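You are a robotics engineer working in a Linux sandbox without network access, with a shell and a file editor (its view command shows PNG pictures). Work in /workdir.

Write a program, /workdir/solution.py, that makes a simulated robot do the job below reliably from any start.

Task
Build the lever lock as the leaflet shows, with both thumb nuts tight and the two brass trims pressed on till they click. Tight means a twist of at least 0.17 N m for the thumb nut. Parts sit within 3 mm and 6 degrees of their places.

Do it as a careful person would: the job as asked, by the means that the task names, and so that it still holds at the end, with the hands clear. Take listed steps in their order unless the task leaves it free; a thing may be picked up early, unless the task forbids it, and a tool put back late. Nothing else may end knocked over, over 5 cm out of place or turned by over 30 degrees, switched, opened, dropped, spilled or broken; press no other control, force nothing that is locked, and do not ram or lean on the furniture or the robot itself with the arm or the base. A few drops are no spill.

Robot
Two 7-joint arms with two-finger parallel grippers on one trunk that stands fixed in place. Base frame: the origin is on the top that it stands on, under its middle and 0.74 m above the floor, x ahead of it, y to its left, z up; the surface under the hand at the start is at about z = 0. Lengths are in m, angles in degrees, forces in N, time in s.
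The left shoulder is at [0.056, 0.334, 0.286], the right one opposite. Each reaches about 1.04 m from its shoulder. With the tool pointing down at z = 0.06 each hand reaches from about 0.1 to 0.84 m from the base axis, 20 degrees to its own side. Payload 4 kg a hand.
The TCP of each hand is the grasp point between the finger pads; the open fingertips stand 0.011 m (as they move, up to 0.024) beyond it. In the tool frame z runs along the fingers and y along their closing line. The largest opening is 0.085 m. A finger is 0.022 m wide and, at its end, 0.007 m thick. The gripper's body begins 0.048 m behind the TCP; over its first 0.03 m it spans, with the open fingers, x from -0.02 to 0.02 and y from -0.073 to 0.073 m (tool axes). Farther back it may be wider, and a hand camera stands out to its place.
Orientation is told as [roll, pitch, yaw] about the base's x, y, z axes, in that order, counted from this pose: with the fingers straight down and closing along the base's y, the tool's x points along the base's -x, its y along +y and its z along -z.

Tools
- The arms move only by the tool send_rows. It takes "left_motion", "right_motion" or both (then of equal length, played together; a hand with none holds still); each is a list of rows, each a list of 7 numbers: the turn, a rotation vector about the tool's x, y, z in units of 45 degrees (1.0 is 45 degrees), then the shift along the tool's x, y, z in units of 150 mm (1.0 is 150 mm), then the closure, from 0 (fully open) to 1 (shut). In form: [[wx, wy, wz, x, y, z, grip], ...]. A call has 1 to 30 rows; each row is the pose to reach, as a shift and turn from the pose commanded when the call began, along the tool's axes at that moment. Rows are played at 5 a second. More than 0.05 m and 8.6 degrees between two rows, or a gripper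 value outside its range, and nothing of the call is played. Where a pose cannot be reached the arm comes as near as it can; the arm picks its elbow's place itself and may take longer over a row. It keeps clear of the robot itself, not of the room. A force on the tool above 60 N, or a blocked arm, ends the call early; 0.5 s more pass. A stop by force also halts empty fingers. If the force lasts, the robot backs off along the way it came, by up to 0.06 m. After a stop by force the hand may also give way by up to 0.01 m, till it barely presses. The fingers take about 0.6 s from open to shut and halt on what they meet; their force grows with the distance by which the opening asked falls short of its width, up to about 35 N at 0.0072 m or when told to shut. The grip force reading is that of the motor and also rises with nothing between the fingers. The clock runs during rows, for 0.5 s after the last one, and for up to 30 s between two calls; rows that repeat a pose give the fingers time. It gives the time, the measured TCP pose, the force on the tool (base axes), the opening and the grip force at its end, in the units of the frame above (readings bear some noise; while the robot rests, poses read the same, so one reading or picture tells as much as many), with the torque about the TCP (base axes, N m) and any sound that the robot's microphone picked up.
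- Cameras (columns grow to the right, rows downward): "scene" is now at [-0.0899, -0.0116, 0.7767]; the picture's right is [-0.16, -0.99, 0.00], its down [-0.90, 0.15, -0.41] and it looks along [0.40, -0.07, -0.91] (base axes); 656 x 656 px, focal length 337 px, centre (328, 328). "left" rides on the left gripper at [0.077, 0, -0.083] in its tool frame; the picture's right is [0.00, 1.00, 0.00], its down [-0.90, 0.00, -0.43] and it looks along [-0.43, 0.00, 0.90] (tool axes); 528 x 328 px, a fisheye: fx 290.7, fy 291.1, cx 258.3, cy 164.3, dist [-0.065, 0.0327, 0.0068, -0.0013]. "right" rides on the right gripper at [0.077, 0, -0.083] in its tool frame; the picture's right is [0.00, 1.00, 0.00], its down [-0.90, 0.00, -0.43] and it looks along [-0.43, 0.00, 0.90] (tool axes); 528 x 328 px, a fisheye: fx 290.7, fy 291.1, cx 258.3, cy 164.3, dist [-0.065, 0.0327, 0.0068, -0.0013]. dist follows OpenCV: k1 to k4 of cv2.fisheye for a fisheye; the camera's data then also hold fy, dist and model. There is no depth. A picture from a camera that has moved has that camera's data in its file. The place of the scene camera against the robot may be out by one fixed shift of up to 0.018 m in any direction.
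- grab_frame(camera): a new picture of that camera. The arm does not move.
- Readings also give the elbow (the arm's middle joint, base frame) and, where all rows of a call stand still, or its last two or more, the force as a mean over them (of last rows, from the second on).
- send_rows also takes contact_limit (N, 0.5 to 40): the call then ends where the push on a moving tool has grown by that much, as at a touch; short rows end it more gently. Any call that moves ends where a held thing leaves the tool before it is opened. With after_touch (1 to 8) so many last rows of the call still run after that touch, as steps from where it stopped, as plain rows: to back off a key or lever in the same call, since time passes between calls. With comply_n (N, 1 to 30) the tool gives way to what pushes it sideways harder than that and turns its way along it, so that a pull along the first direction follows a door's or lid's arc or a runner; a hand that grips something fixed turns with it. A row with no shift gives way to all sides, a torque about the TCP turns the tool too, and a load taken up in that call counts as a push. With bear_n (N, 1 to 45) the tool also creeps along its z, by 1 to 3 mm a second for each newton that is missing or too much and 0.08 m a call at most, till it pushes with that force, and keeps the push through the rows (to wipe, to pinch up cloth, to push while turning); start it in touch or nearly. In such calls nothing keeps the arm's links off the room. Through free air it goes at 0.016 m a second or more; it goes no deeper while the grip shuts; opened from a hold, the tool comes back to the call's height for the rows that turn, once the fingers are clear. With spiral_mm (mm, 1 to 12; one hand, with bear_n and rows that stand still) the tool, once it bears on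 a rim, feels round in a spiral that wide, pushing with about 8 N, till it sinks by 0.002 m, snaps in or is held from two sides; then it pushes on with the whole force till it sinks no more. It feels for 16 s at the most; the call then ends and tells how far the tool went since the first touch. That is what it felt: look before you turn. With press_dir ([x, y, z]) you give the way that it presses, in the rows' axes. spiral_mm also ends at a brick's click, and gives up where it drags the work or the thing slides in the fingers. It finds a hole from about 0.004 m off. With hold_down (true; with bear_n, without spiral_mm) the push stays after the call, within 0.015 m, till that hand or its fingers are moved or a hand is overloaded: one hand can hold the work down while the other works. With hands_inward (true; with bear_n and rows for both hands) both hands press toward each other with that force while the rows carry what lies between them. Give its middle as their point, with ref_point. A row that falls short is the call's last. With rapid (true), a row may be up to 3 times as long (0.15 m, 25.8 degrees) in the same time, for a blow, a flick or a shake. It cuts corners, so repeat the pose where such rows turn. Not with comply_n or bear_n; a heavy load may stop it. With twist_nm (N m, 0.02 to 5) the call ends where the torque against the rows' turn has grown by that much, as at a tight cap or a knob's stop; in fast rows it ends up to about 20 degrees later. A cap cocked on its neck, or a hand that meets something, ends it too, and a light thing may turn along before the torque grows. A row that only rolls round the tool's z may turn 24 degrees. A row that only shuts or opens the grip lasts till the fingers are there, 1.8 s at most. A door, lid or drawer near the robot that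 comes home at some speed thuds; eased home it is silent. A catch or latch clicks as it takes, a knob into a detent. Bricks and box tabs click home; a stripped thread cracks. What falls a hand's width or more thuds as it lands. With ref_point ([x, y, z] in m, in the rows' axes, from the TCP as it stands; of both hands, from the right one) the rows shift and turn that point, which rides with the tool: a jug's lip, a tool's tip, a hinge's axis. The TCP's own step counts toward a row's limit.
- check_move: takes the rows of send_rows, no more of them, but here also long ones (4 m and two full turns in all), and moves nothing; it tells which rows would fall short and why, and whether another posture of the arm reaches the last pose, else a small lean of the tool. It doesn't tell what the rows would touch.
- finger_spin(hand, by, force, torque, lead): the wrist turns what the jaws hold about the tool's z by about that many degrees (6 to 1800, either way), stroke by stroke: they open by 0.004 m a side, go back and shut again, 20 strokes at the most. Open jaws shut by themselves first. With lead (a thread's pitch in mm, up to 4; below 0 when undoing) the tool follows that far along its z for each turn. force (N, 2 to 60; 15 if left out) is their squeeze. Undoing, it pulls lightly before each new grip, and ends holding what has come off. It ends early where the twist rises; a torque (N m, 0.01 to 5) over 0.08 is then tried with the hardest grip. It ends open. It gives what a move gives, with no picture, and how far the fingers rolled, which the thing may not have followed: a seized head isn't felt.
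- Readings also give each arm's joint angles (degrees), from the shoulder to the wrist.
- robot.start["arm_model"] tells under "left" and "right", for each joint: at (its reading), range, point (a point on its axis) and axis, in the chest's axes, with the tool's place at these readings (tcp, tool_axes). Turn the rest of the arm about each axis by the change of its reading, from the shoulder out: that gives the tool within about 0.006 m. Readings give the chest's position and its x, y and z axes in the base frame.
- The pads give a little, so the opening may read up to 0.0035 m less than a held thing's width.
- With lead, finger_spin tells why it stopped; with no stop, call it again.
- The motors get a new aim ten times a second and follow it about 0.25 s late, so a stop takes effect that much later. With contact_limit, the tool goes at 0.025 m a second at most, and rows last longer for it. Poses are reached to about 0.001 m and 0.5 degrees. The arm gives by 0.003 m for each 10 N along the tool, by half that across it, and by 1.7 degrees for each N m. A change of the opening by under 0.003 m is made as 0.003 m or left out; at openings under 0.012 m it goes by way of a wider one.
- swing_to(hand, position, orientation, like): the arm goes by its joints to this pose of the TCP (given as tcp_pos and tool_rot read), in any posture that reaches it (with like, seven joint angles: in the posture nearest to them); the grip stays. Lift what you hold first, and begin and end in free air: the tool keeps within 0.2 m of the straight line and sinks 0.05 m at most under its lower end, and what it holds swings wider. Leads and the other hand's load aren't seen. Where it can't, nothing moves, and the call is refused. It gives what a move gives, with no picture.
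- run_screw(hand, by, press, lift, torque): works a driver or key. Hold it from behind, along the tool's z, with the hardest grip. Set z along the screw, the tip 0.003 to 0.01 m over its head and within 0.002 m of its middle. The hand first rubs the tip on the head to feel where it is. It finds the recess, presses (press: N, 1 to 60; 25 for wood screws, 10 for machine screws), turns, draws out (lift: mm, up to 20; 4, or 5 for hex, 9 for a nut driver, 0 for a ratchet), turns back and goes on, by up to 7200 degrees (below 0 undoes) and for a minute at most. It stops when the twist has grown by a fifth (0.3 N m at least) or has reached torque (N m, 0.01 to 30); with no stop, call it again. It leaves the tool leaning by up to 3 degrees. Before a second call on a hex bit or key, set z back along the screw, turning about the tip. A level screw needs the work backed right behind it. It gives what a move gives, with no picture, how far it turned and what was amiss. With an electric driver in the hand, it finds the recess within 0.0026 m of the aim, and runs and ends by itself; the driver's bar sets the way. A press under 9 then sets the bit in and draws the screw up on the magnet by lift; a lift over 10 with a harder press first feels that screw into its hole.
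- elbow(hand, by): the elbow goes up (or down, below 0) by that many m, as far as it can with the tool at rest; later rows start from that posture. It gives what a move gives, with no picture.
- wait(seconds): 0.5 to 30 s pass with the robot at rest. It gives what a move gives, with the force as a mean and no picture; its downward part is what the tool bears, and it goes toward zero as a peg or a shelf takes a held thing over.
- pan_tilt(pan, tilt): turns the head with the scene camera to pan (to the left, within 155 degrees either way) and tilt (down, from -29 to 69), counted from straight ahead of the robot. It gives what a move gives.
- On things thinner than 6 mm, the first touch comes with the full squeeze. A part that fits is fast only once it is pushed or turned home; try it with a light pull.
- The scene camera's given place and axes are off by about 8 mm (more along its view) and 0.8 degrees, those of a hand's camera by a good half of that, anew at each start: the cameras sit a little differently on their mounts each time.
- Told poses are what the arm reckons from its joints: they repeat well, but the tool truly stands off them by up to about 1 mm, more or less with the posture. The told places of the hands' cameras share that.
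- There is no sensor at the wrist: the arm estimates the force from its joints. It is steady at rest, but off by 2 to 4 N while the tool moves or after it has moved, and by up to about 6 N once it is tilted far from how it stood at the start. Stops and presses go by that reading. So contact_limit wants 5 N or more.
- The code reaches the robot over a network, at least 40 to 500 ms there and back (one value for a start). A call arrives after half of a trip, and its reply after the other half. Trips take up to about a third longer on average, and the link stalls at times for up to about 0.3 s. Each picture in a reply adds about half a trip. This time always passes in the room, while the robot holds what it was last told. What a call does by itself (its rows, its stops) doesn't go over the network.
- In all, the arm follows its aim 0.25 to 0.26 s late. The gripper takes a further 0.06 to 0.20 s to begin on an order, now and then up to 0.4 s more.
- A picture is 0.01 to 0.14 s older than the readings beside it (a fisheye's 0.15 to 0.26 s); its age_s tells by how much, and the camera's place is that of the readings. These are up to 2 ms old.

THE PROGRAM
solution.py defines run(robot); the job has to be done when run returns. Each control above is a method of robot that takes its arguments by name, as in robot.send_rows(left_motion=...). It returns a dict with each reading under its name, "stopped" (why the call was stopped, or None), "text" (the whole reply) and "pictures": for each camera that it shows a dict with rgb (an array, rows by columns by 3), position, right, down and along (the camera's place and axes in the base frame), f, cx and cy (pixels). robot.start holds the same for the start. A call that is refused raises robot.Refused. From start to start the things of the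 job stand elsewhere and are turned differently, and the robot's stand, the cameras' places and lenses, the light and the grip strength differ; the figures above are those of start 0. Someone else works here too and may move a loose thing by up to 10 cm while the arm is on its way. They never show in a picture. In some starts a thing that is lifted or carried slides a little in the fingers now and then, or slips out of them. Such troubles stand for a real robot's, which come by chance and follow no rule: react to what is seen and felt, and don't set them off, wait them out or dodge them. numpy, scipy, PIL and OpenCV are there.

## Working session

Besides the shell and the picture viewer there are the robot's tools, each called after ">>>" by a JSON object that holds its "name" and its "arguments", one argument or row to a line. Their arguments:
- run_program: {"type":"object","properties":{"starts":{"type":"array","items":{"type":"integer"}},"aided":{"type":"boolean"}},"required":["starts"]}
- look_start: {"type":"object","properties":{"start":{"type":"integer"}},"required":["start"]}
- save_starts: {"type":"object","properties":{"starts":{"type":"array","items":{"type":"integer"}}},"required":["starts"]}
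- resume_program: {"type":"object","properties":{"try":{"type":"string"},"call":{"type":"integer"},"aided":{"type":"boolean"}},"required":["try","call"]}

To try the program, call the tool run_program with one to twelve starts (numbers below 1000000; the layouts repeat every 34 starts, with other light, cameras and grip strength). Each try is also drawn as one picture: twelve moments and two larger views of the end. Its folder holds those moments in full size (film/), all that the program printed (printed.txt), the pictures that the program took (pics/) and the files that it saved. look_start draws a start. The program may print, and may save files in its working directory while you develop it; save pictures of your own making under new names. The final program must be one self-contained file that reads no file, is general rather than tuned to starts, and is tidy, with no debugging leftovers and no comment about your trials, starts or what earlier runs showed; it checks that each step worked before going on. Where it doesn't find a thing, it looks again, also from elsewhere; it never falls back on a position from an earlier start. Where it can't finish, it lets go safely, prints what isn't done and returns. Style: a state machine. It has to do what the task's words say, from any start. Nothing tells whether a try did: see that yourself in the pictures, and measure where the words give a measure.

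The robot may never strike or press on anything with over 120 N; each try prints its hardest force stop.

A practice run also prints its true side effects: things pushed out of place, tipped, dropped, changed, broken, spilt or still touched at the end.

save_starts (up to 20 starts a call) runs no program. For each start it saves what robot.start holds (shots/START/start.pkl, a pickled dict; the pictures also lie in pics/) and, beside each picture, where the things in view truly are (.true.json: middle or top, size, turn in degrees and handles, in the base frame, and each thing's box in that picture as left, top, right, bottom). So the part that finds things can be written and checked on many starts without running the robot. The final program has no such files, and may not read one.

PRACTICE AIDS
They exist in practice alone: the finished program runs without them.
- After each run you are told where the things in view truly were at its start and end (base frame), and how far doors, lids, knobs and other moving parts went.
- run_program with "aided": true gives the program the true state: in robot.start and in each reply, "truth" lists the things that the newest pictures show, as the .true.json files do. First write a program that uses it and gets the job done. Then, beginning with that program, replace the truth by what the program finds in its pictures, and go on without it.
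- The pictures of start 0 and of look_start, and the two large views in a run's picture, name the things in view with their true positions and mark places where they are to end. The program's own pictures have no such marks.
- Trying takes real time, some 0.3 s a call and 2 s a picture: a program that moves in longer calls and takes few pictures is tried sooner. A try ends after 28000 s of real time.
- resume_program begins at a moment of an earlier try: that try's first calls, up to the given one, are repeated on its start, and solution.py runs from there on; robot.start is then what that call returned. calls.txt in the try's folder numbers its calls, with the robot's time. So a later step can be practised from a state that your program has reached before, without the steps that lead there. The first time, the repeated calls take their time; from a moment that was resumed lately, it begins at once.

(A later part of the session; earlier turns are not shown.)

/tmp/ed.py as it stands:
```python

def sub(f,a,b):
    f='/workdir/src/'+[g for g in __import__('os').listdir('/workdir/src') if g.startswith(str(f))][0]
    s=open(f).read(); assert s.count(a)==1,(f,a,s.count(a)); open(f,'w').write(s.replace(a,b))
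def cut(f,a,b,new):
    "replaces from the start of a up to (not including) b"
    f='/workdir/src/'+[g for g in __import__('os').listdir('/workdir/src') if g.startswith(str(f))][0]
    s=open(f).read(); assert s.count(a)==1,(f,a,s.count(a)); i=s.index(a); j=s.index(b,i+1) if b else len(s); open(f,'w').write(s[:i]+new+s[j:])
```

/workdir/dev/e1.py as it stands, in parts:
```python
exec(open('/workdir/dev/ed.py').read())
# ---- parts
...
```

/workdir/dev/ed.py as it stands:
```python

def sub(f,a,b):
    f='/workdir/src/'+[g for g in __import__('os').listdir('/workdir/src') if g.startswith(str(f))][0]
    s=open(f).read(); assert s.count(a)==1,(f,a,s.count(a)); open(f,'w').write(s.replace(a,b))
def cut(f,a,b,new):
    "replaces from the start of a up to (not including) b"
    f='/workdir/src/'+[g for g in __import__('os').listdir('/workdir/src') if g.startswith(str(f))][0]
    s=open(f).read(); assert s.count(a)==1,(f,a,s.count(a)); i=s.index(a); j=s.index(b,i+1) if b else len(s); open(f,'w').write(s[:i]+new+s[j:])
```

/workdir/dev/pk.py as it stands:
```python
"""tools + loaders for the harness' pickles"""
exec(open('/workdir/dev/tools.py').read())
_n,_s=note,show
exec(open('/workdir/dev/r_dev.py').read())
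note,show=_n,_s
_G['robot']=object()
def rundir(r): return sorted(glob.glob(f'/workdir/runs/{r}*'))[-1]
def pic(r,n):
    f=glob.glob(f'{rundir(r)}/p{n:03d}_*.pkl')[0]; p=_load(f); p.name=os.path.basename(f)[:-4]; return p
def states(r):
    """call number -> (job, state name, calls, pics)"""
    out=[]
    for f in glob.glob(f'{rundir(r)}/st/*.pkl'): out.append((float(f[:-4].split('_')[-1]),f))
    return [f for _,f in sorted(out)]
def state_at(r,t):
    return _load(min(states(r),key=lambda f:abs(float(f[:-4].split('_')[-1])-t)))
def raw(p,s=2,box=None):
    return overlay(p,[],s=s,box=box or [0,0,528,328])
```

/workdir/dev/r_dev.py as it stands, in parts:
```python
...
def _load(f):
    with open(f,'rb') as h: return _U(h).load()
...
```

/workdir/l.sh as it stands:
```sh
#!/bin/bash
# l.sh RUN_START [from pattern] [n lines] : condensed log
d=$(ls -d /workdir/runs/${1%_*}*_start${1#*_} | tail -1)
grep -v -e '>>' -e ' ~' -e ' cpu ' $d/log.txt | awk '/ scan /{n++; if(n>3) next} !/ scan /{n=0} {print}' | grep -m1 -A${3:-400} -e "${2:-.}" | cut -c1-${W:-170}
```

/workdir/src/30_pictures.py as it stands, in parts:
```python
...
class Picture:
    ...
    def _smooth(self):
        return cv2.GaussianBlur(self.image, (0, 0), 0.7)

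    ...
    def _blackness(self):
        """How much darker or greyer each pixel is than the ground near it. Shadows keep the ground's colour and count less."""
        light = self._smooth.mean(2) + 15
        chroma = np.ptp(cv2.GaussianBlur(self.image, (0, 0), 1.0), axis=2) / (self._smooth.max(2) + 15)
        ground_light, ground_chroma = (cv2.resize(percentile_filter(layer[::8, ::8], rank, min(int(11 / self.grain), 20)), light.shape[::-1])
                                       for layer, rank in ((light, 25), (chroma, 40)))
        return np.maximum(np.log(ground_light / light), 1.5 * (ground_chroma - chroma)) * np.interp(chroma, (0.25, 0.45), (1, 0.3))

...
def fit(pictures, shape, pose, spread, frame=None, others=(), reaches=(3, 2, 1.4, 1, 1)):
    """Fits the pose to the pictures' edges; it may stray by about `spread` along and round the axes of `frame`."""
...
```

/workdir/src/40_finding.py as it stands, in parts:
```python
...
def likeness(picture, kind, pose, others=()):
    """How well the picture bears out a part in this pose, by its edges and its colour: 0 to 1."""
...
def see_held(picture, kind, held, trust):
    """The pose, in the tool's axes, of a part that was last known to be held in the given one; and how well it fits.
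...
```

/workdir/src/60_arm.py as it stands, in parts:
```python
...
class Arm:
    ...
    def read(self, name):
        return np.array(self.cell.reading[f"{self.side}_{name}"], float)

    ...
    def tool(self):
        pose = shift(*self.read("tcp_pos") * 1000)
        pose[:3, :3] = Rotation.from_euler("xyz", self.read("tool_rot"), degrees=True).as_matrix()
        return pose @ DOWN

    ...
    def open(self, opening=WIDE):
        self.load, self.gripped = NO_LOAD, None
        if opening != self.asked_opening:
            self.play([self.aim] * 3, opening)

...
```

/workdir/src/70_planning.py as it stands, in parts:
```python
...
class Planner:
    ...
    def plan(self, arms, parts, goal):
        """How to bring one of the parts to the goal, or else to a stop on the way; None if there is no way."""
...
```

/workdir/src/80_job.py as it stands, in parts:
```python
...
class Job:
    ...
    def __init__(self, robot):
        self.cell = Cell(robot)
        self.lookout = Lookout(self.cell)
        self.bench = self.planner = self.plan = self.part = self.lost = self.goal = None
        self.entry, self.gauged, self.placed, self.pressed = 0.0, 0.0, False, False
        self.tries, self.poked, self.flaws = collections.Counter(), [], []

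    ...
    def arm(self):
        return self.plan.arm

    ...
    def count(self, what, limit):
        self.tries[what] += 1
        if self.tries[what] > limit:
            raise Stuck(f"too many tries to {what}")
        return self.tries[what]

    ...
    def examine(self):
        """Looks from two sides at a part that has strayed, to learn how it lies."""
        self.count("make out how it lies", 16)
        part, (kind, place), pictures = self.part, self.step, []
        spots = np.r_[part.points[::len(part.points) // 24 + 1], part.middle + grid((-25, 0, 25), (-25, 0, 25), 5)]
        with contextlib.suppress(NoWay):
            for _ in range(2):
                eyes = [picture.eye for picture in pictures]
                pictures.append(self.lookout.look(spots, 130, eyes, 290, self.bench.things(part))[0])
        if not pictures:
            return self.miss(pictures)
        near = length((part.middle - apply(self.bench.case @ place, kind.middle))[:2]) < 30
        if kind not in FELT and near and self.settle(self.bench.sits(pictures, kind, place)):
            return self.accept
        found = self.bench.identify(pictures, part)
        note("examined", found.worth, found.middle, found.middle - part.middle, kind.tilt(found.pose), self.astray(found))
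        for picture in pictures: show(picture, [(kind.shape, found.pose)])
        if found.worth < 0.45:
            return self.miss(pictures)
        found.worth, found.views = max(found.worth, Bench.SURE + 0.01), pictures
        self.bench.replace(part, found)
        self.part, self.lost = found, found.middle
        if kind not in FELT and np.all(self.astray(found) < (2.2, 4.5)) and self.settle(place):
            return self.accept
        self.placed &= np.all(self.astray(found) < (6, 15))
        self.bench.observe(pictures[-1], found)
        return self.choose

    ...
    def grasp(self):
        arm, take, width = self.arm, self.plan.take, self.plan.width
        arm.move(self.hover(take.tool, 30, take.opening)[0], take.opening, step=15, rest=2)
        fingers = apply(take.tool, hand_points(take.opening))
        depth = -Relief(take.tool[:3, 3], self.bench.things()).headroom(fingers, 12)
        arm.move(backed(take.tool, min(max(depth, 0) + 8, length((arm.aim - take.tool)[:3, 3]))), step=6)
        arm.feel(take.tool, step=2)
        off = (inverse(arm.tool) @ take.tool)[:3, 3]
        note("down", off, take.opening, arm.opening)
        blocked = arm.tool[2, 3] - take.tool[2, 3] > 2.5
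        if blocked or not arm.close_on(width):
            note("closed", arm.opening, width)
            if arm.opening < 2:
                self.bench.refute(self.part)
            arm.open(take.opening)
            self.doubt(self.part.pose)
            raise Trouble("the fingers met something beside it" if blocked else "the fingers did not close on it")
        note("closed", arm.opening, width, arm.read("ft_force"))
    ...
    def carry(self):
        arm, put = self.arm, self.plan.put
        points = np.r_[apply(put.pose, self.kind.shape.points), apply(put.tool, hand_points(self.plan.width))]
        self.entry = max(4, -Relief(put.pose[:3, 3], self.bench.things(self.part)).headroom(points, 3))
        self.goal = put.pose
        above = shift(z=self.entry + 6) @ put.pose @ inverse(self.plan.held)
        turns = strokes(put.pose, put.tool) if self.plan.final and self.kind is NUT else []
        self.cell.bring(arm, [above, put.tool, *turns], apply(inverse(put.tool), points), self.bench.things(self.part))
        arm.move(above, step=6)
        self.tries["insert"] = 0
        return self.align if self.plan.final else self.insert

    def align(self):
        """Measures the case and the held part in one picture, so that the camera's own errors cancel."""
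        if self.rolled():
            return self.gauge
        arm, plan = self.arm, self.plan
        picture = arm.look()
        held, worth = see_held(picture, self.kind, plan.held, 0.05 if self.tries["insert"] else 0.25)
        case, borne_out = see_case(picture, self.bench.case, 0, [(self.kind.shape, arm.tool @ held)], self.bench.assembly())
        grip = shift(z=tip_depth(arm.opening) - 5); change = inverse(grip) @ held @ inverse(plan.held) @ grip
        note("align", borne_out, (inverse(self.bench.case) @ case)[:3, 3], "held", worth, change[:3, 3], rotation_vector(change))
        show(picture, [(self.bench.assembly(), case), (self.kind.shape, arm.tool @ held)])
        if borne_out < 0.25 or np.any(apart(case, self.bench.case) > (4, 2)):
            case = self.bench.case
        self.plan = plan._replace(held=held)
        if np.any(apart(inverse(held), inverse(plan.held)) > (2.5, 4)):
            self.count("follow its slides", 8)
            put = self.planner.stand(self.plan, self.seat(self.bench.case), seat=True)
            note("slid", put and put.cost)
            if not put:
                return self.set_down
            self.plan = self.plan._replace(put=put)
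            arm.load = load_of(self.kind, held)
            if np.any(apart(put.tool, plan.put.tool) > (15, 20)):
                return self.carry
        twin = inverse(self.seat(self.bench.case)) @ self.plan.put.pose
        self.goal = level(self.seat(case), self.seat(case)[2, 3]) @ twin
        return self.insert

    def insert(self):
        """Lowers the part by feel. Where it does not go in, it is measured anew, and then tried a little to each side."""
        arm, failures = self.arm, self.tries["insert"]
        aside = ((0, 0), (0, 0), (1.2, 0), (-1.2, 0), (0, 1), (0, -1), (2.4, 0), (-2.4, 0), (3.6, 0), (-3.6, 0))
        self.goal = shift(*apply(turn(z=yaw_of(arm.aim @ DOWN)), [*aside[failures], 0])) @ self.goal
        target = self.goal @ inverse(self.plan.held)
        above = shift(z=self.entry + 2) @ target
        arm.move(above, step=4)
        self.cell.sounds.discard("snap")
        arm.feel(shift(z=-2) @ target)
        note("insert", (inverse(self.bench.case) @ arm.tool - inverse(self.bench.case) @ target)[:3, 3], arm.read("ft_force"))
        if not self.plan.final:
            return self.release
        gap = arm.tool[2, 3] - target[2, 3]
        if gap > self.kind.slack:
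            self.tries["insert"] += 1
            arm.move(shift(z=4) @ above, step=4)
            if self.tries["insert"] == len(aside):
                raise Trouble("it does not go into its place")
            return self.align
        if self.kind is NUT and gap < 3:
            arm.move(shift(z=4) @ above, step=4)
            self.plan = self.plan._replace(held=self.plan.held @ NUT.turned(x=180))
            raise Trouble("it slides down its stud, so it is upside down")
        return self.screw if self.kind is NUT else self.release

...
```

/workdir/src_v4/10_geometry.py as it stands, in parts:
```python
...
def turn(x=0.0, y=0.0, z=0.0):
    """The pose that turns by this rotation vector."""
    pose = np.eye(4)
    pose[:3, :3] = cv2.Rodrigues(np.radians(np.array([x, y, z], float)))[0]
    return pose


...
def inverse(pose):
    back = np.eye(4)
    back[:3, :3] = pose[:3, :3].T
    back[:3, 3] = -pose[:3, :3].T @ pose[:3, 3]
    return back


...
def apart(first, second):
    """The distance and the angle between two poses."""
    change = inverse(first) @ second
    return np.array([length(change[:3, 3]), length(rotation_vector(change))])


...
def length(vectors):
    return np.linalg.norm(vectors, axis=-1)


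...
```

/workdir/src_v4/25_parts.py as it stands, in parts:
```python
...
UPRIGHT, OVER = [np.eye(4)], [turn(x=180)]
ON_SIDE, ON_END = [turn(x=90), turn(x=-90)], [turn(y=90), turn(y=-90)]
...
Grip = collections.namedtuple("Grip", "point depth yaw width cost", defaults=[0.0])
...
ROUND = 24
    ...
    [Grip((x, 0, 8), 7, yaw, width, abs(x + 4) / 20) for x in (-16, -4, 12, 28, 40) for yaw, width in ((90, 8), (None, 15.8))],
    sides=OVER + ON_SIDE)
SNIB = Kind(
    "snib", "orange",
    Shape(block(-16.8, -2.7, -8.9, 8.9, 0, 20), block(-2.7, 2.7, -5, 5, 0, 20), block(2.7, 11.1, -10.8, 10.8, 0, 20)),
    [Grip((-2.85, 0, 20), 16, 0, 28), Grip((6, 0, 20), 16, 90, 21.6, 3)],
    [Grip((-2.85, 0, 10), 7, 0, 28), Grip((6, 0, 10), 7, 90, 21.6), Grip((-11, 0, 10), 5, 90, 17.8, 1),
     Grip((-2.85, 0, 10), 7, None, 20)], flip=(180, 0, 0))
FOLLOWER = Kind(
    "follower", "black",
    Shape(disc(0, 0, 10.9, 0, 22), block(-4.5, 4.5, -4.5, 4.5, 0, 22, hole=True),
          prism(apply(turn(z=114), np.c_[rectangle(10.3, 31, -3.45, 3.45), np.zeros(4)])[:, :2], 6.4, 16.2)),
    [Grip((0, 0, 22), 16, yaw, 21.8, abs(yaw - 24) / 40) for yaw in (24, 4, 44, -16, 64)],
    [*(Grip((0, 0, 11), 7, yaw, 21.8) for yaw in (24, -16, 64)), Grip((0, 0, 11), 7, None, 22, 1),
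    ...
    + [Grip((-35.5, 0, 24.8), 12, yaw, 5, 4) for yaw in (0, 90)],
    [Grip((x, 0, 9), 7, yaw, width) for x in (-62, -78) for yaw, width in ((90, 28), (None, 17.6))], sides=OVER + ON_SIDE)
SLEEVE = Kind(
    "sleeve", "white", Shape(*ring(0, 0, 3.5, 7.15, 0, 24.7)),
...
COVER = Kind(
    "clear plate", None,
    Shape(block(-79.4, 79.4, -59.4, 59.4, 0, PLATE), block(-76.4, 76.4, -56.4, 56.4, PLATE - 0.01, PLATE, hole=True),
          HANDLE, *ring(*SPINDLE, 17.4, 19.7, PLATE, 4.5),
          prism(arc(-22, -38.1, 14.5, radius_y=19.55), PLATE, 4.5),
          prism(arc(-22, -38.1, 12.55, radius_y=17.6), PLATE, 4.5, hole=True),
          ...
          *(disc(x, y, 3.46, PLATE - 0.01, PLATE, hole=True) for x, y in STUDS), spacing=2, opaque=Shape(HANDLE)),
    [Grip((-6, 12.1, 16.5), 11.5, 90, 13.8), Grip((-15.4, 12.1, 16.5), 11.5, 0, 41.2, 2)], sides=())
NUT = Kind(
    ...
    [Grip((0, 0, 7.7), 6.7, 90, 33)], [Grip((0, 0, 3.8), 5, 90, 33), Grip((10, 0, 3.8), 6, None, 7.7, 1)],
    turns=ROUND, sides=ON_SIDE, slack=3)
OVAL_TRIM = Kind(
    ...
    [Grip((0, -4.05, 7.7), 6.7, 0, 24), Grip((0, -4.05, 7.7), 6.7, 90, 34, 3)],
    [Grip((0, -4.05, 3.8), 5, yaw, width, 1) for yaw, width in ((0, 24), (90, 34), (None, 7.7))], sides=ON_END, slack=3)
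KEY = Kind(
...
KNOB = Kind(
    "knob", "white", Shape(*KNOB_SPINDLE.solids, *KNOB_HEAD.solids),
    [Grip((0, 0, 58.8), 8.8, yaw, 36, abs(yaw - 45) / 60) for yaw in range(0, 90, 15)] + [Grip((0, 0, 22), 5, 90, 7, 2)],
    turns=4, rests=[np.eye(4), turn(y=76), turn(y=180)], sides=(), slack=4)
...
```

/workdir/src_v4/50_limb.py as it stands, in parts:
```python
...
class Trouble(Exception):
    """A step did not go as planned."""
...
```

View /workdir/v/m.png

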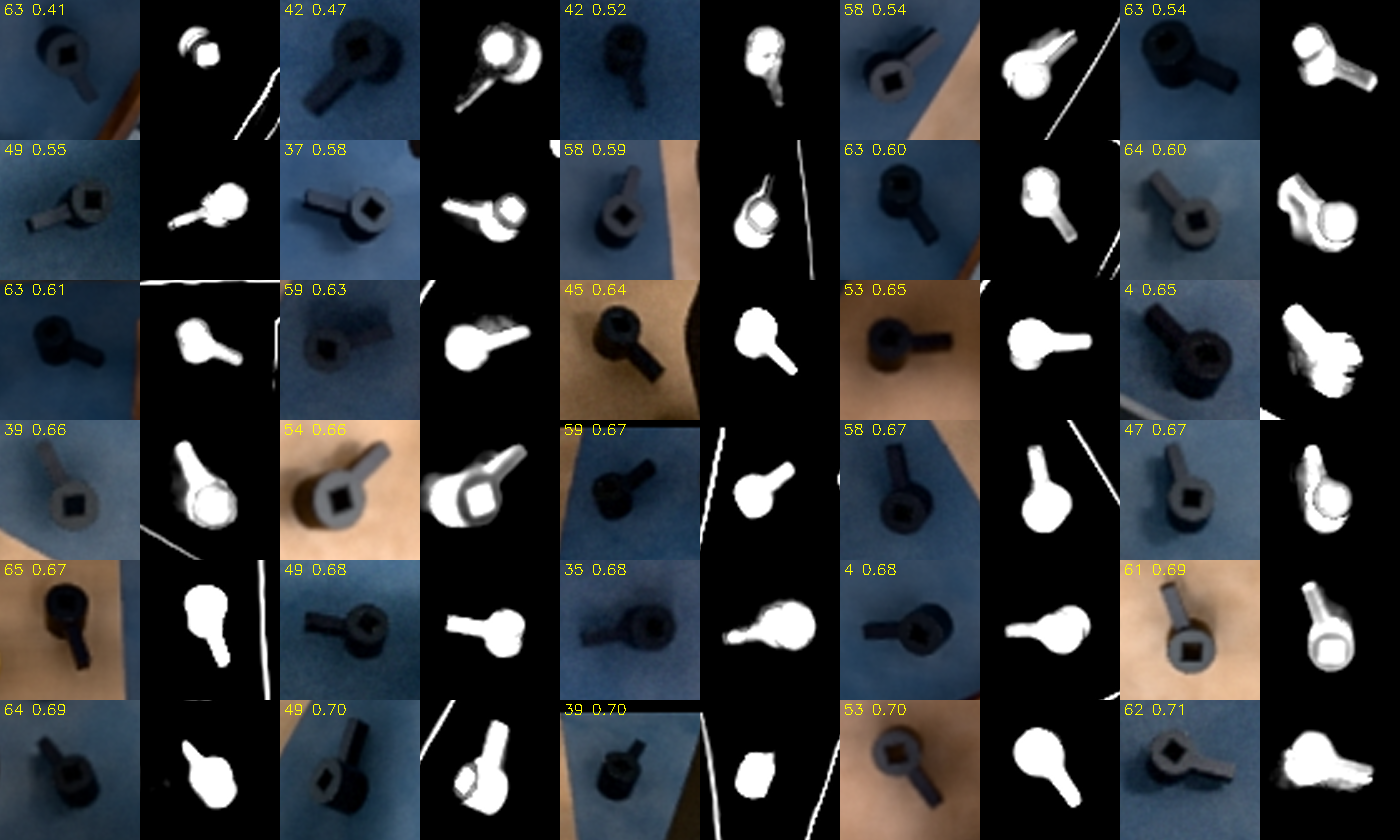

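```bash
cd /workdir; cat > dev/tmp.py <<'EOF'
exec(open('/workdir/dev/pk.py').read())
D1=_load('dev/foldata.pkl'); D2=_load('dev/foldata2.pkl')
D1=[(R,p,fit([p],FOLLOWER.shape,pose,[2,2,0,0,0,3]),c) for R,p,pose,c in D1]
C={}
for R,p,pose,c in D1+D2:
    light = p._smooth.mean(2) + 15
    chroma = np.ptp(cv2.GaussianBlur(p.image, (0, 0), 1.0), axis=2) / (p._smooth.max(2) + 15)
    gl,gc=(cv2.resize(percentile_filter(layer[::8, ::8], rank, min(int(11 / p.grain), 20)), light.shape[::-1]) for layer, rank in ((light, 25), (chroma, 40)))
    C[id(p)]=np.log(gl/light),gc-chroma,chroma
F={'old':lambda d,g,c:d,'new':lambda d,g,c:np.maximum(d,1.5*g)*np.interp(c,(.25,.45),(1,.3)),
 'sum':lambda d,g,c:np.maximum(d,0)+1.5*np.maximum(g,0),
 'sum.6':lambda d,g,c:0.6*np.maximum(d,0)+1.5*np.maximum(g,0),
 'sum.4':lambda d,g,c:0.4*np.maximum(d,0)+1.8*g,
 'sumi':lambda d,g,c:np.interp(c,(.15,.4),(1,.4))*np.maximum(d,0)+1.5*g,
 'sumi2':lambda d,g,c:np.interp(c,(.15,.4),(1,.4))*np.maximum(d,0)+2*g,
 'sumi3':lambda d,g,c:np.interp(c,(.15,.4),(1,.2))*np.maximum(d,0)+1.5*g,
 }
for n,f in F.items():
    s=n
    for D in D1,D2:
        W=[];X=[]
        for R,p,pose,c in D:
            p.tints={}; p._blackness=f(*C[id(p)]); W.append(likeness(p,FOLLOWER,pose)); X.append(W[-1]-max(likeness(p,FOLLOWER,pose@turn(z=y)) for y in range(30,331,30)))
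        s+=' | %s margin %s'%(np.percentile(W,[0,5,10,25,50]).round(2),np.percentile(X,[0,10,50]).round(2))
    print(s)
EOF
OMP_NUM_THREADS=1 python dev/tmp.py
```

```text
old | [0.18 0.44 0.53 0.58 0.69] margin [-0.02  0.    0.09] | [0.36 0.51 0.58 0.7  0.76] margin [-0.02  0.08  0.14]
new | [0.52 0.6  0.62 0.64 0.67] margin [-0.05  0.04  0.1 ] | [0.41 0.54 0.6  0.67 0.73] margin [0.03 0.09 0.14]
sum | [0.51 0.63 0.64 0.68 0.71] margin [-0.03  0.06  0.1 ] | [0.53 0.66 0.67 0.73 0.77] margin [0.03 0.09 0.14]
sum.6 | [0.51 0.63 0.64 0.67 0.71] margin [-0.03  0.06  0.1 ] | [0.54 0.63 0.66 0.71 0.77] margin [0.04 0.1  0.15]
sum.4 | [0.5  0.53 0.57 0.63 0.65] margin [-0.03  0.04  0.08] | [0.47 0.54 0.58 0.62 0.67] margin [0.04 0.09 0.13]
sumi | [0.5  0.59 0.6  0.64 0.66] margin [-0.03  0.05  0.08] | [0.47 0.58 0.59 0.64 0.7 ] margin [0.05 0.08 0.13]
sumi2 | [0.52 0.57 0.59 0.63 0.66] margin [-0.03  0.05  0.09] | [0.49 0.57 0.58 0.63 0.69] margin [0.04 0.08 0.13]
sumi3 | [0.35 0.46 0.47 0.56 0.62] margin [-0.07  0.01  0.07] | [0.39 0.43 0.5  0.57 0.63] margin [-0.    0.05  0.11]
```

```bash
cd /workdir; cat dev/t_re.py; cat > /tmp/e5.py <<'EOF'
exec(open('/workdir/dev/ed.py').read())
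sub(30,'''"""How much darker or greyer each pixel is than the ground near it. Shadows keep the ground's colour and count less."""''','''"""How much darker and greyer each pixel is than the ground near it."""''')
sub(30,'np.maximum(np.log(ground_light / light), 1.5 * (ground_chroma - chroma)) * np.interp(chroma, (0.25, 0.45), (1, 0.3))','0.7 * np.maximum(np.log(ground_light / light), 0) + 1.5 * np.maximum(ground_chroma - chroma, 0)')
EOF
python /tmp/e5.py; export OMP_NUM_THREADS=1; python dev/t_re.py '027_*' 3 > /tmp/a.txt 2>&1 &  python dev/t_re.py '028_start219' 3; wait; cat /tmp/a.txt
```

```text
# re-run identify offline on the saved examine states: t_re.py RUNGLOB steps...
exec(open('/workdir/dev/pk.py').read())
LOG=[]
def note(*a): LOG.append(' '.join(map(_fmt,a)))
steps=list(map(int,sys.argv[2:]))
for d in sorted(glob.glob('runs/'+sys.argv[1])):
    R=os.path.basename(d)
    if not os.path.exists(d+'/log.txt'): continue
    L=open(d+'/log.txt').read().split('\n')
    for i,l in enumerate(L):
        w=l.split()
        if len(w)==5 and w[2:4]==['>>','examine'] and int(w[4]) in steps:
            job,name,c,n=state_at(R,float(w[1][:-1]))
            P=[pic(R,n+k) for k in (1,2) if glob.glob(f'{d}/p{n+k:03d}_examine.pkl')]
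            old=next((x for x in L[i:i+12] if ' examined ' in x),'')
            part=([q for q in job.bench.of_kind(job.kind) if q.strayed] or [None])[0]
            if not P or not part: print(R,w[1],'skip',name); continue
            LOG.clear(); f=job.bench.identify(P,part)
            print(R[-3:],w[1],'p%d'%(n+1),job.kind.name,'%.2f'%f.worth,f.middle.round(),'tilt %.0f'%job.kind.tilt(f.pose),LOG,'| was',old.split('examined')[-1][:80],flush=True)
219 273s p21 follower 0.69 [160. 363.  11.] tilt 0 ['identify [0.52 0.69]'] | was  0.59 [188.38 16.87 37.04] [28.07 -343.52 26.04] 149.77 [48.30 150.56]
219 322s p25 follower 0.52 [  40. -166.   28.] tilt 109 ['identify [0.19 0.52 0.44 0.30 0.25 0.38]'] | was  0.52 [39.77 -165.86 27.99] [-21.30 -0.84 2.82] 109.49 [277.36 110.85]
219 379s p29 follower 0.32 [177.  13.  58.] tilt 2 ['identify [0.32 0.44 0.26 0.32 0.28 0.24]'] | was  0.32 [234.42 -252.07 73.94] [201.19 -81.71 47.81] 89.96 [321.96 91.26]
219 391s p31 follower 0.33 [  53. -178.   24.] tilt 90 ['identify [0.33 0.44 0.28 0.09 0.24]'] | was  0.33 [53.14 -178.13 23.53] [0.82 0.27 -0.00] 89.52 [280.83 120.68]
219 477s p38 follower 0.65 [160. 364.   8.] tilt 5 ['identify [0.64 0.65 0.47 0.50 0.46 0.31]'] | was  0.46 [147.14 182.28 55.98] [-13.99 -180.33 44.98] 90.48 [128.43 174.19]
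219 528s p40 follower 0.43 [143.  42.  56.] tilt 75 ['identify [0.17 0.32 0.43 0.30 0.40 0.40]'] | was  0.37 [239.23 115.42 49.25] [91.81 -66.94 -6.73] 117.03 [69.87 154.83]
219 573s p44 follower 0.35 [137.  34.  57.] tilt 99 ['identify [0.17 0.28 0.33 0.35 0.31 0.33]'] | was  0.39 [234.69 34.57 54.20] [92.30 -61.47 0.04] 37.46 [54.89 104.54]
219 587s p46 follower 0.38 [243. 149.  54.] tilt 82 ['identify [0.30 0.38 0.32 0.33 0.25]'] | was  0.38 [242.82 147.43 54.29] [4.69 3.80 2.72] 87.85 [98.36 128.43]
219 615s p48 follower 0.38 [138.  33.  57.] tilt 99 ['identify [0.17 0.32 0.43 0.34 0.38 0.36]'] | was  0.37 [202.70 158.49 66.56] [58.34 79.18 9.75] 122.14 [99.81 138.86]
219 669s p51 follower 0.46 [232.  28.  51.] tilt 132 ['identify [0.17 0.29 0.39 0.31 0.44 0.46]'] | was  0.45 [235.77 25.34 44.02] [88.28 -86.88 -1.91] 136.18 [58.54 136.80]
219 685s p53 follower 0.46 [142.  41.  53.] tilt 90 ['identify [0.27 0.34 0.46 0.24 0.24 0.40]'] | was  0.46 [142.71 41.18 53.22] [-82.91 8.32 -3.46] 88.04 [59.60 126.34]
219 747s p56 follower 0.32 [229.  21.  46.] tilt 78 ['identify [0.32 0.44 0.26 0.32 0.41]'] | was  0.47 [146.55 42.33 52.10] [4.76 0.77 -1.12] 54.10 [55.48 93.88]
219 791s p59 follower 0.48 [  57. -153.   31.] tilt 90 ['identify [0.32 0.35 0.48 0.13 0.38 0.35]'] | was  0.40 [234.20 24.47 47.26] [87.90 -18.08 -4.84] 85.27 [58.69 130.02]
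219 805s p61 follower 0.32 [ 124. -148.   24.] tilt 81 ['identify [0.25 0.48 0.47 0.32 0.24 0.21]'] | was  0.25 [226.54 -243.57 87.38] [181.39 -90.00 55.25] 86.92 [314.69 108.64]
219 859s p65 follower 0.32 [185.   6.  59.] tilt 82 ['identify [0.21 0.46 0.45 0.29 0.32 0.19]'] | was  0.32 [186.58 2.79 57.07] [127.87 170.75 32.00] 16.28 [66.68 158.20]
219 904s p69 follower 0.73 [160. 363.  11.] tilt 1 ['identify [0.66 0.73]'] | was  0.72 [159.99 363.12 11.09] [1.07 -2.85 0.01] 1.10 [301.12 5.47]
181 438s p27 follower 0.76 [ 289. -120.   35.] tilt 71 ['identify [0.17 0.76]'] | was  0.78 [289.37 -120.15 35.34] [-6.05 15.11 -1.17] 70.70 [16.11 75.31]
181 506s p30 follower 0.84 [257.  48.  10.] tilt 90 ['identify [0.35 0.84]'] | was  0.80 [257.43 48.24 10.03] [3.88 -2.27 -2.68] 89.67 [188.56 90.70]
181 565s p33 follower 0.84 [237.  47.  11.] tilt 90 ['identify [0.19 0.84]'] | was  0.72 [237.45 46.74 10.65] [-16.09 -3.77 -9.33] 90.19 [192.10 112.05]
181 630s p36 follower 0.85 [242.  44.  11.] tilt 90 ['identify [0.20 0.85]'] | was  0.80 [241.94 43.96 10.65] [-11.60 -6.55 -9.33] 89.89 [188.14 111.42]
181 691s p39 follower 0.81 [246.  46.   7.] tilt 90 ['identify [0.36 0.81]'] | was 
189 314s p20 follower 0.77 [371. 177.  11.] tilt 0 ['identify [0.14 0.36 0.77]'] | was  0.70 [374.37 177.38 11.27] [35.01 -122.94 -40.15] 180.00 [203.55 180.00]
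189 375s p23 follower 0.69 [358. 228.  12.] tilt 2 ['identify [0.18 0.69]'] | was  0.66 [358.43 228.01 12.25] [15.34 9.14 -9.65] 1.91 [151.11 115.16]
193 366s p18 follower 0.66 [447.  -6.  34.] tilt 90 ['identify [0.22 0.66]'] | was  0.66 [447.47 -6.00 30.63] [11.92 -0.04 -5.92] 89.52 [11.84 124.66]
193 378s p20 follower 0.67 [447.  -6.  34.] tilt 90 ['identify [0.59 0.67]'] | was  0.64 [447.39 -6.55 33.51] [-0.08 -0.55 2.88] 90.56 [11.41 136.79]
193 392s p22 follower 0.59 [448.  -5.  32.] tilt 89 ['identify [0.57 0.59 0.33 0.42 0.37 0.27]'] | was  0.64 [447.42 -5.68 32.53] [0.04 0.86 -0.98] 90.40 [11.48 126.52]
193 407s p24 follower 0.60 [446.  -8.  35.] tilt 89 ['identify [0.55 0.60 0.42 0.42 0.32]'] | was  0.70 [447.63 -6.13 30.25] [0.21 -0.45 -2.28] 89.73 [12.09 124.74]
```

```bash
cd /workdir; cat > /tmp/e6.py <<'EOF'
exec(open('/workdir/dev/ed.py').read())
sub(80,'self.count("make out how it lies", 16)','self.count("make out how it lies", 24)')
sub(80,'if found.worth < 0.45:','if found.worth < (0.54 if kind is FOLLOWER else 0.45):')
sub(80,'self.bench = self.planner = self.plan = self.part = self.lost = self.goal = None','self.bench = self.planner = self.plan = self.part = self.lost = self.goal = self.held = None')
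sub(80,'        self.goal = put.pose\n        above','        self.goal, self.held = put.pose, self.plan.held\n        above')
sub(80,'see_held(picture, self.kind, plan.held, 0.05','see_held(picture, self.kind, self.held, 0.05')
sub(80,'inverse(grip) @ held @ inverse(plan.held) @ grip','inverse(grip) @ held @ inverse(self.held) @ grip')
sub(80,'''        if np.any(apart(inverse(held), inverse(plan.held)) > (2.5, 4)):
''','''        if np.any(apart(inverse(held), inverse(self.held)) > (2.5, 4)):
            self.held = held
''')
sub(80,'''            if self.tries["insert"] == len(aside):
                raise Trouble("it does not go into its place")
            return self.align
''','''            if self.tries["insert"] == (4 if self.kind is COVER else len(aside)):
                raise Trouble("it does not go into its place")
            if arm.opening > arm.gripped + 0.3 and self.kind is not KNOB:
                raise Trouble("it has tipped between the pads")
            return self.gauge if self.kind is KNOB and self.tries["insert"] == 4 and self.tries["gauge"] < 3 else self.align
''')
sub(80,'blocked = arm.tool[2, 3] - take.tool[2, 3] > 2.5','blocked = arm.tool[2, 3] - take.tool[2, 3] > 2.5 or length(off) > 4')
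sub(25,'''    sides=OVER + ON_SIDE)
SNIB''','''    sides=OVER + ON_SIDE, slack=2.6)
SNIB''')
sub(25,'Grip((-2.85, 0, 10), 7, None, 20)], flip=(180, 0, 0))','Grip((-2.85, 0, 10), 7, None, 20)], flip=(180, 0, 0), slack=6)')
sub(25,'''for yaw, width in ((90, 28), (None, 17.6))], sides=OVER + ON_SIDE)''','''for yaw, width in ((90, 28), (None, 17.6))],
    sides=OVER + ON_SIDE, slack=6)''')
sub(25,'Grip((-15.4, 12.1, 16.5), 11.5, 0, 41.2, 2)], sides=())','Grip((-15.4, 12.1, 16.5), 11.5, 0, 41.2, 2)], sides=(), slack=3.5)')
sub(25,'turns=ROUND, sides=ON_SIDE, slack=3)','turns=ROUND, sides=ON_SIDE, slack=5.5)')
sub(25,'''(None, 7.7))], sides=ON_END, slack=3)''','''(None, 7.7))], sides=ON_END, slack=5.5)''')
EOF
python /tmp/e6.py; W=200 ./l.sh 028_234 "plan round trim" 60 | cut -c1-140 | head -70; W=200 ./l.sh 028_215 "plan snib" 45 | cut -c1-140
```

```text
645 1455s plan round trim left 0.29 True 0.00 0.00 0.26 0.03 33 0.00
648 1461s close look 0.81 [0.23 -0.29 0.00] [-0.00 0.00 -7.29] 0
651 1466s down [-0.12 -0.10 -0.68] 43 42.80
652 1468s closed 32.40 33 [-0.10 0.50 -0.20]
671 1487s held [1.08 0.78 0.75 0.85]
671 1487s align 0.42 [-0.35 0.18 -0.15] held 1.08 [0.97 0.15 -0.23] [0.32 0.08 -0.05]
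674 1492s insert [0.32 0.25 3.56] [1.20 -0.80 0.60]
676 1493s held [0.91 0.79 0.86 0.71]
676 1493s align 0.41 [-0.25 0.17 0.09] held 0.91 [0.33 -0.04 -0.38] [0.12 0.04 -0.11]
679 1498s insert [0.31 0.62 3.70] [1.10 -1.40 0.50]
681 1499s held [0.91 0.83 0.72 0.86]
681 1499s align 0.41 [-0.41 0.25 0.09] held 0.91 [0.07 -0.03 -0.11] [0.09 0.03 -0.05]
684 1504s insert [1.13 0.39 3.85] [1.50 -1.70 -0.20]
686 1505s held [0.89 0.75 0.70 0.84]
686 1505s align 0.41 [-0.67 0.15 0.03] held 0.89 [0.40 0.09 -0.03] [0.17 0.38 -0.09]
689 1511s insert [-0.31 -0.08 3.78] [0.60 0.40 -0.10]
691 1512s held [0.90 0.77 0.73 0.85]
691 1512s align 0.42 [-0.35 0.20 0.35] held 0.90 [0.02 -0.02 -0.03] [0.12 -0.01 -0.20]
694 1516s insert [0.51 0.98 3.54] [4.30 0.60 0.70]
696 1517s held [0.89 0.76 0.73 0.82]
696 1517s align 0.43 [-0.18 0.17 -0.08] held 0.89 [0.01 -0.01 -0.02] [0.09 0.04 -0.26]
699 1523s insert [0.49 -0.44 4.23] [0.30 -0.70 -0.10]
701 1524s held [0.91 0.78 0.73 0.85]
701 1524s align 0.42 [-0.41 0.37 0.21] held 0.91 [0.09 0.03 -0.17] [0.14 0.05 -0.06]
704 1529s insert [-0.38 -0.51 4.20] [-1.80 0.80 1.30]
706 1530s held [0.88 0.76 0.73 0.83]
706 1530s align 0.42 [-0.37 0.27 0.20] held 0.88 [0.03 0.01 -0.05] [-0.00 0.00 -0.11]
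709 1535s insert [-1.08 -0.30 3.75] [-0.20 0.50 -0.10]
711 1536s held [0.91 0.79 0.75 0.85]
711 1536s align 0.40 [-0.30 0.33 0.27] held 0.91 [-0.08 -0.04 0.11] [0.06 0.02 -0.26]
714 1541s insert [-0.62 -0.87 3.83] [0.00 1.00 0.90]
716 1542s held [0.87 0.73 0.70 0.81]
716 1542s align 0.44 [-0.25 0.36 0.64] held 0.87 [0.08 0.01 -0.07] [-0.06 0.25 -0.23]
719 1547s insert [-2.29 -0.62 3.59] [2.20 1.90 -0.30]
720 1548s TROUBLE insert it does not go into its place
731 1561s insert [0.32 0.49 1.12] [0.50 0.80 1.90]
743 1575s identify [0.54 0.88]
743 1575s examined 0.88 [211.48 251.48 3.88] [-1.65 1.81 -6.33] 0.49 [198.21 3.51]
743 1575s plan round trim right 1.16 True 0.49 0.00 1.15 0.01 33 0.00
750 1589s close look 0.88 [-0.45 -0.07 -0.00] [-0.00 0.00 0.20] 2
753 1594s down [0.75 -0.07 -0.60] 43 43.20
754 1596s closed 34.70 33 [-0.90 0.00 2.20]
756 1598s !! send_rows stopped in row 1 (right hand): the held thing left the tool; the commanded pose is now the measured one []
756 1598s TROUBLE carry it slipped out of the right hand
765 1611s identify [0.86 0.92]
765 1611s examined 0.92 [211.01 251.10 4.16] [-0.33 -1.05 0.16] 0.25 [197.71 1.91]
765 1611s plan round trim right 1.13 True 0.25 0.00 1.12 0.01 33 0.00
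769 1619s close look 0.90 [0.01 0.09 0.00] [0.00 0.00 -0.08] 2
772 1624s down [0.02 -0.16 -0.28] 43 42.80
773 1626s closed 34.00 33 [-1.00 0.80 1.50]
782 1635s held [1.03 0.77 0.74 0.66]
782 1635s align 0.40 [0.06 -0.06 0.35] held 1.03 [-0.01 -0.15 -0.11] [-0.04 -1.18 -0.03]
785 1641s insert [-0.17 0.24 1.75] [-2.10 0.10 0.50]
791 1647s sits 1.74 [-0.18 -0.20 0.77] [0.07 -0.67 0.59]
802 1666s !! send_rows None ['heard: snap']
802 1666s press {'snap'} [-2.30 -8.40 39.70] [0.44 -0.13 0.71] 0.00
804 1668s plan key right 0.71 True 0.00 0.00 0.11 0.60 4.80 0.00
808 1673s close look 0.73 [-0.65 0.11 -0.00] [-0.00 -0.00 -1.18] 0
811 1680s down [-0.02 0.26 -0.01] 14.80 14.40
812 1681s closed 5.20 4.80 [-1.20 -0.70 1.60]
825 1694s held [1.13]
88 269s plan snib left 1.46 True 0.00 0.00 0.37 0.49 28.00 0.00
92 278s close look 0.85 [-1.90 1.66 -0.00] [-0.00 -0.00 0.18] 0
95 285s down [0.11 0.24 -0.02] 38.00 37.60
96 286s closed 28.10 28.00 [-0.50 -1.90 0.10]
112 313s held [0.92 0.70 0.69 0.70]
112 313s align 0.61 [1.21 0.07 0.54] held 0.92 [0.78 0.14 -0.16] [-0.02 0.76 0.15]
115 323s insert [0.12 0.16 1.73] [-0.50 0.80 0.50]
117 326s held [0.72 0.67 0.65 0.70]
117 326s align 0.59 [1.16 -0.06 0.53] held 0.72 [0.11 0.03 -0.10] [-0.31 0.19 -0.20]
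120 335s insert [-0.18 0.46 2.03] [-0.40 0.30 -0.10]
122 338s held [0.71 0.65 0.69 0.65]
122 338s align 0.59 [1.13 0.16 0.78] held 0.71 [0.10 0.03 -0.14] [-0.08 -0.03 -0.04]
125 344s insert [0.23 0.85 27.01] [-1.10 -1.60 -1.10]
127 345s held [0.71 0.69 0.69 0.66]
127 345s align 0.59 [1.04 0.04 0.88] held 0.71 [0.17 0.01 -0.21] [0.02 0.07 -0.14]
130 354s insert [0.02 0.54 1.93] [-1.70 0.20 0.00]
132 357s held [0.71 0.68 0.69 0.63]
132 357s align 0.58 [0.85 -0.22 0.37] held 0.71 [0.03 -0.00 -0.13] [-0.09 -0.20 0.02]
135 366s insert [-0.03 0.99 2.73] [-1.30 0.20 -1.00]
137 369s held [0.70 0.67 0.65 0.64]
137 369s align 0.57 [1.23 -0.57 0.77] held 0.70 [0.12 -0.02 -0.19] [-0.01 -0.03 0.03]
140 378s insert [0.62 0.81 2.23] [2.60 -0.60 0.60]
142 381s held [0.70 0.66 0.67 0.64]
142 381s align 0.60 [0.60 -0.59 0.14] held 0.70 [0.12 -0.04 -0.15] [-0.01 0.02 -0.01]
145 386s insert [0.55 -0.52 28.32] [-0.20 0.20 0.90]
147 388s held [0.71 0.71 0.66 0.70]
147 388s align 0.59 [0.92 -0.12 0.62] held 0.71 [0.00 -0.01 -0.11] [-0.10 -0.30 0.18]
150 397s insert [0.32 -1.23 2.60] [0.20 0.40 2.20]
152 399s held [0.70 0.65 0.67 0.68]
152 399s align 0.58 [1.15 -0.07 0.89] held 0.70 [0.18 0.03 -0.24] [-0.02 -0.01 -0.16]
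155 405s insert [0.27 -0.83 28.17] [2.20 -1.40 0.30]
157 406s held [0.70 0.69 0.64 0.67]
157 406s align 0.60 [0.71 -0.29 0.47] held 0.70 [0.04 -0.06 -0.16] [0.05 -0.23 0.13]
160 416s insert [0.28 -1.28 3.37] [-0.50 -1.50 -0.50]
161 418s TROUBLE insert it does not go into its place
173 436s insert [0.35 0.43 3.88] [-0.50 0.60 1.30]
184 451s identify [0.76 0.82]
184 451s examined 0.82 [252.01 51.81 10.14] [-1.00 1.13 0.14] 0.24 [237.51 44.15]
184 451s plan snib right 1.86 True 0.24 0.00 0.21 1.05 28.00 0.00
190 468s close look 0.80 [0.17 -0.66 -0.00] [-0.00 0.00 -0.72] 2
193 474s down [-0.27 -0.09 -0.25] 38.00 38.30
194 476s closed 28.10 28.00 [0.70 -2.80 0.80]
205 491s held [0.81 0.58 0.52 0.51]
205 491s align 0.71 [0.41 -0.69 0.45] held 0.81 [-0.16 0.04 0.19] [0.21 0.66 -0.02]
207 499s insert [-0.53 0.60 -1.38] [3.10 -2.60 4.60]
213 507s sits 1.12 [-0.41 -0.73 -0.07] [0.20 0.40 -1.92]
```

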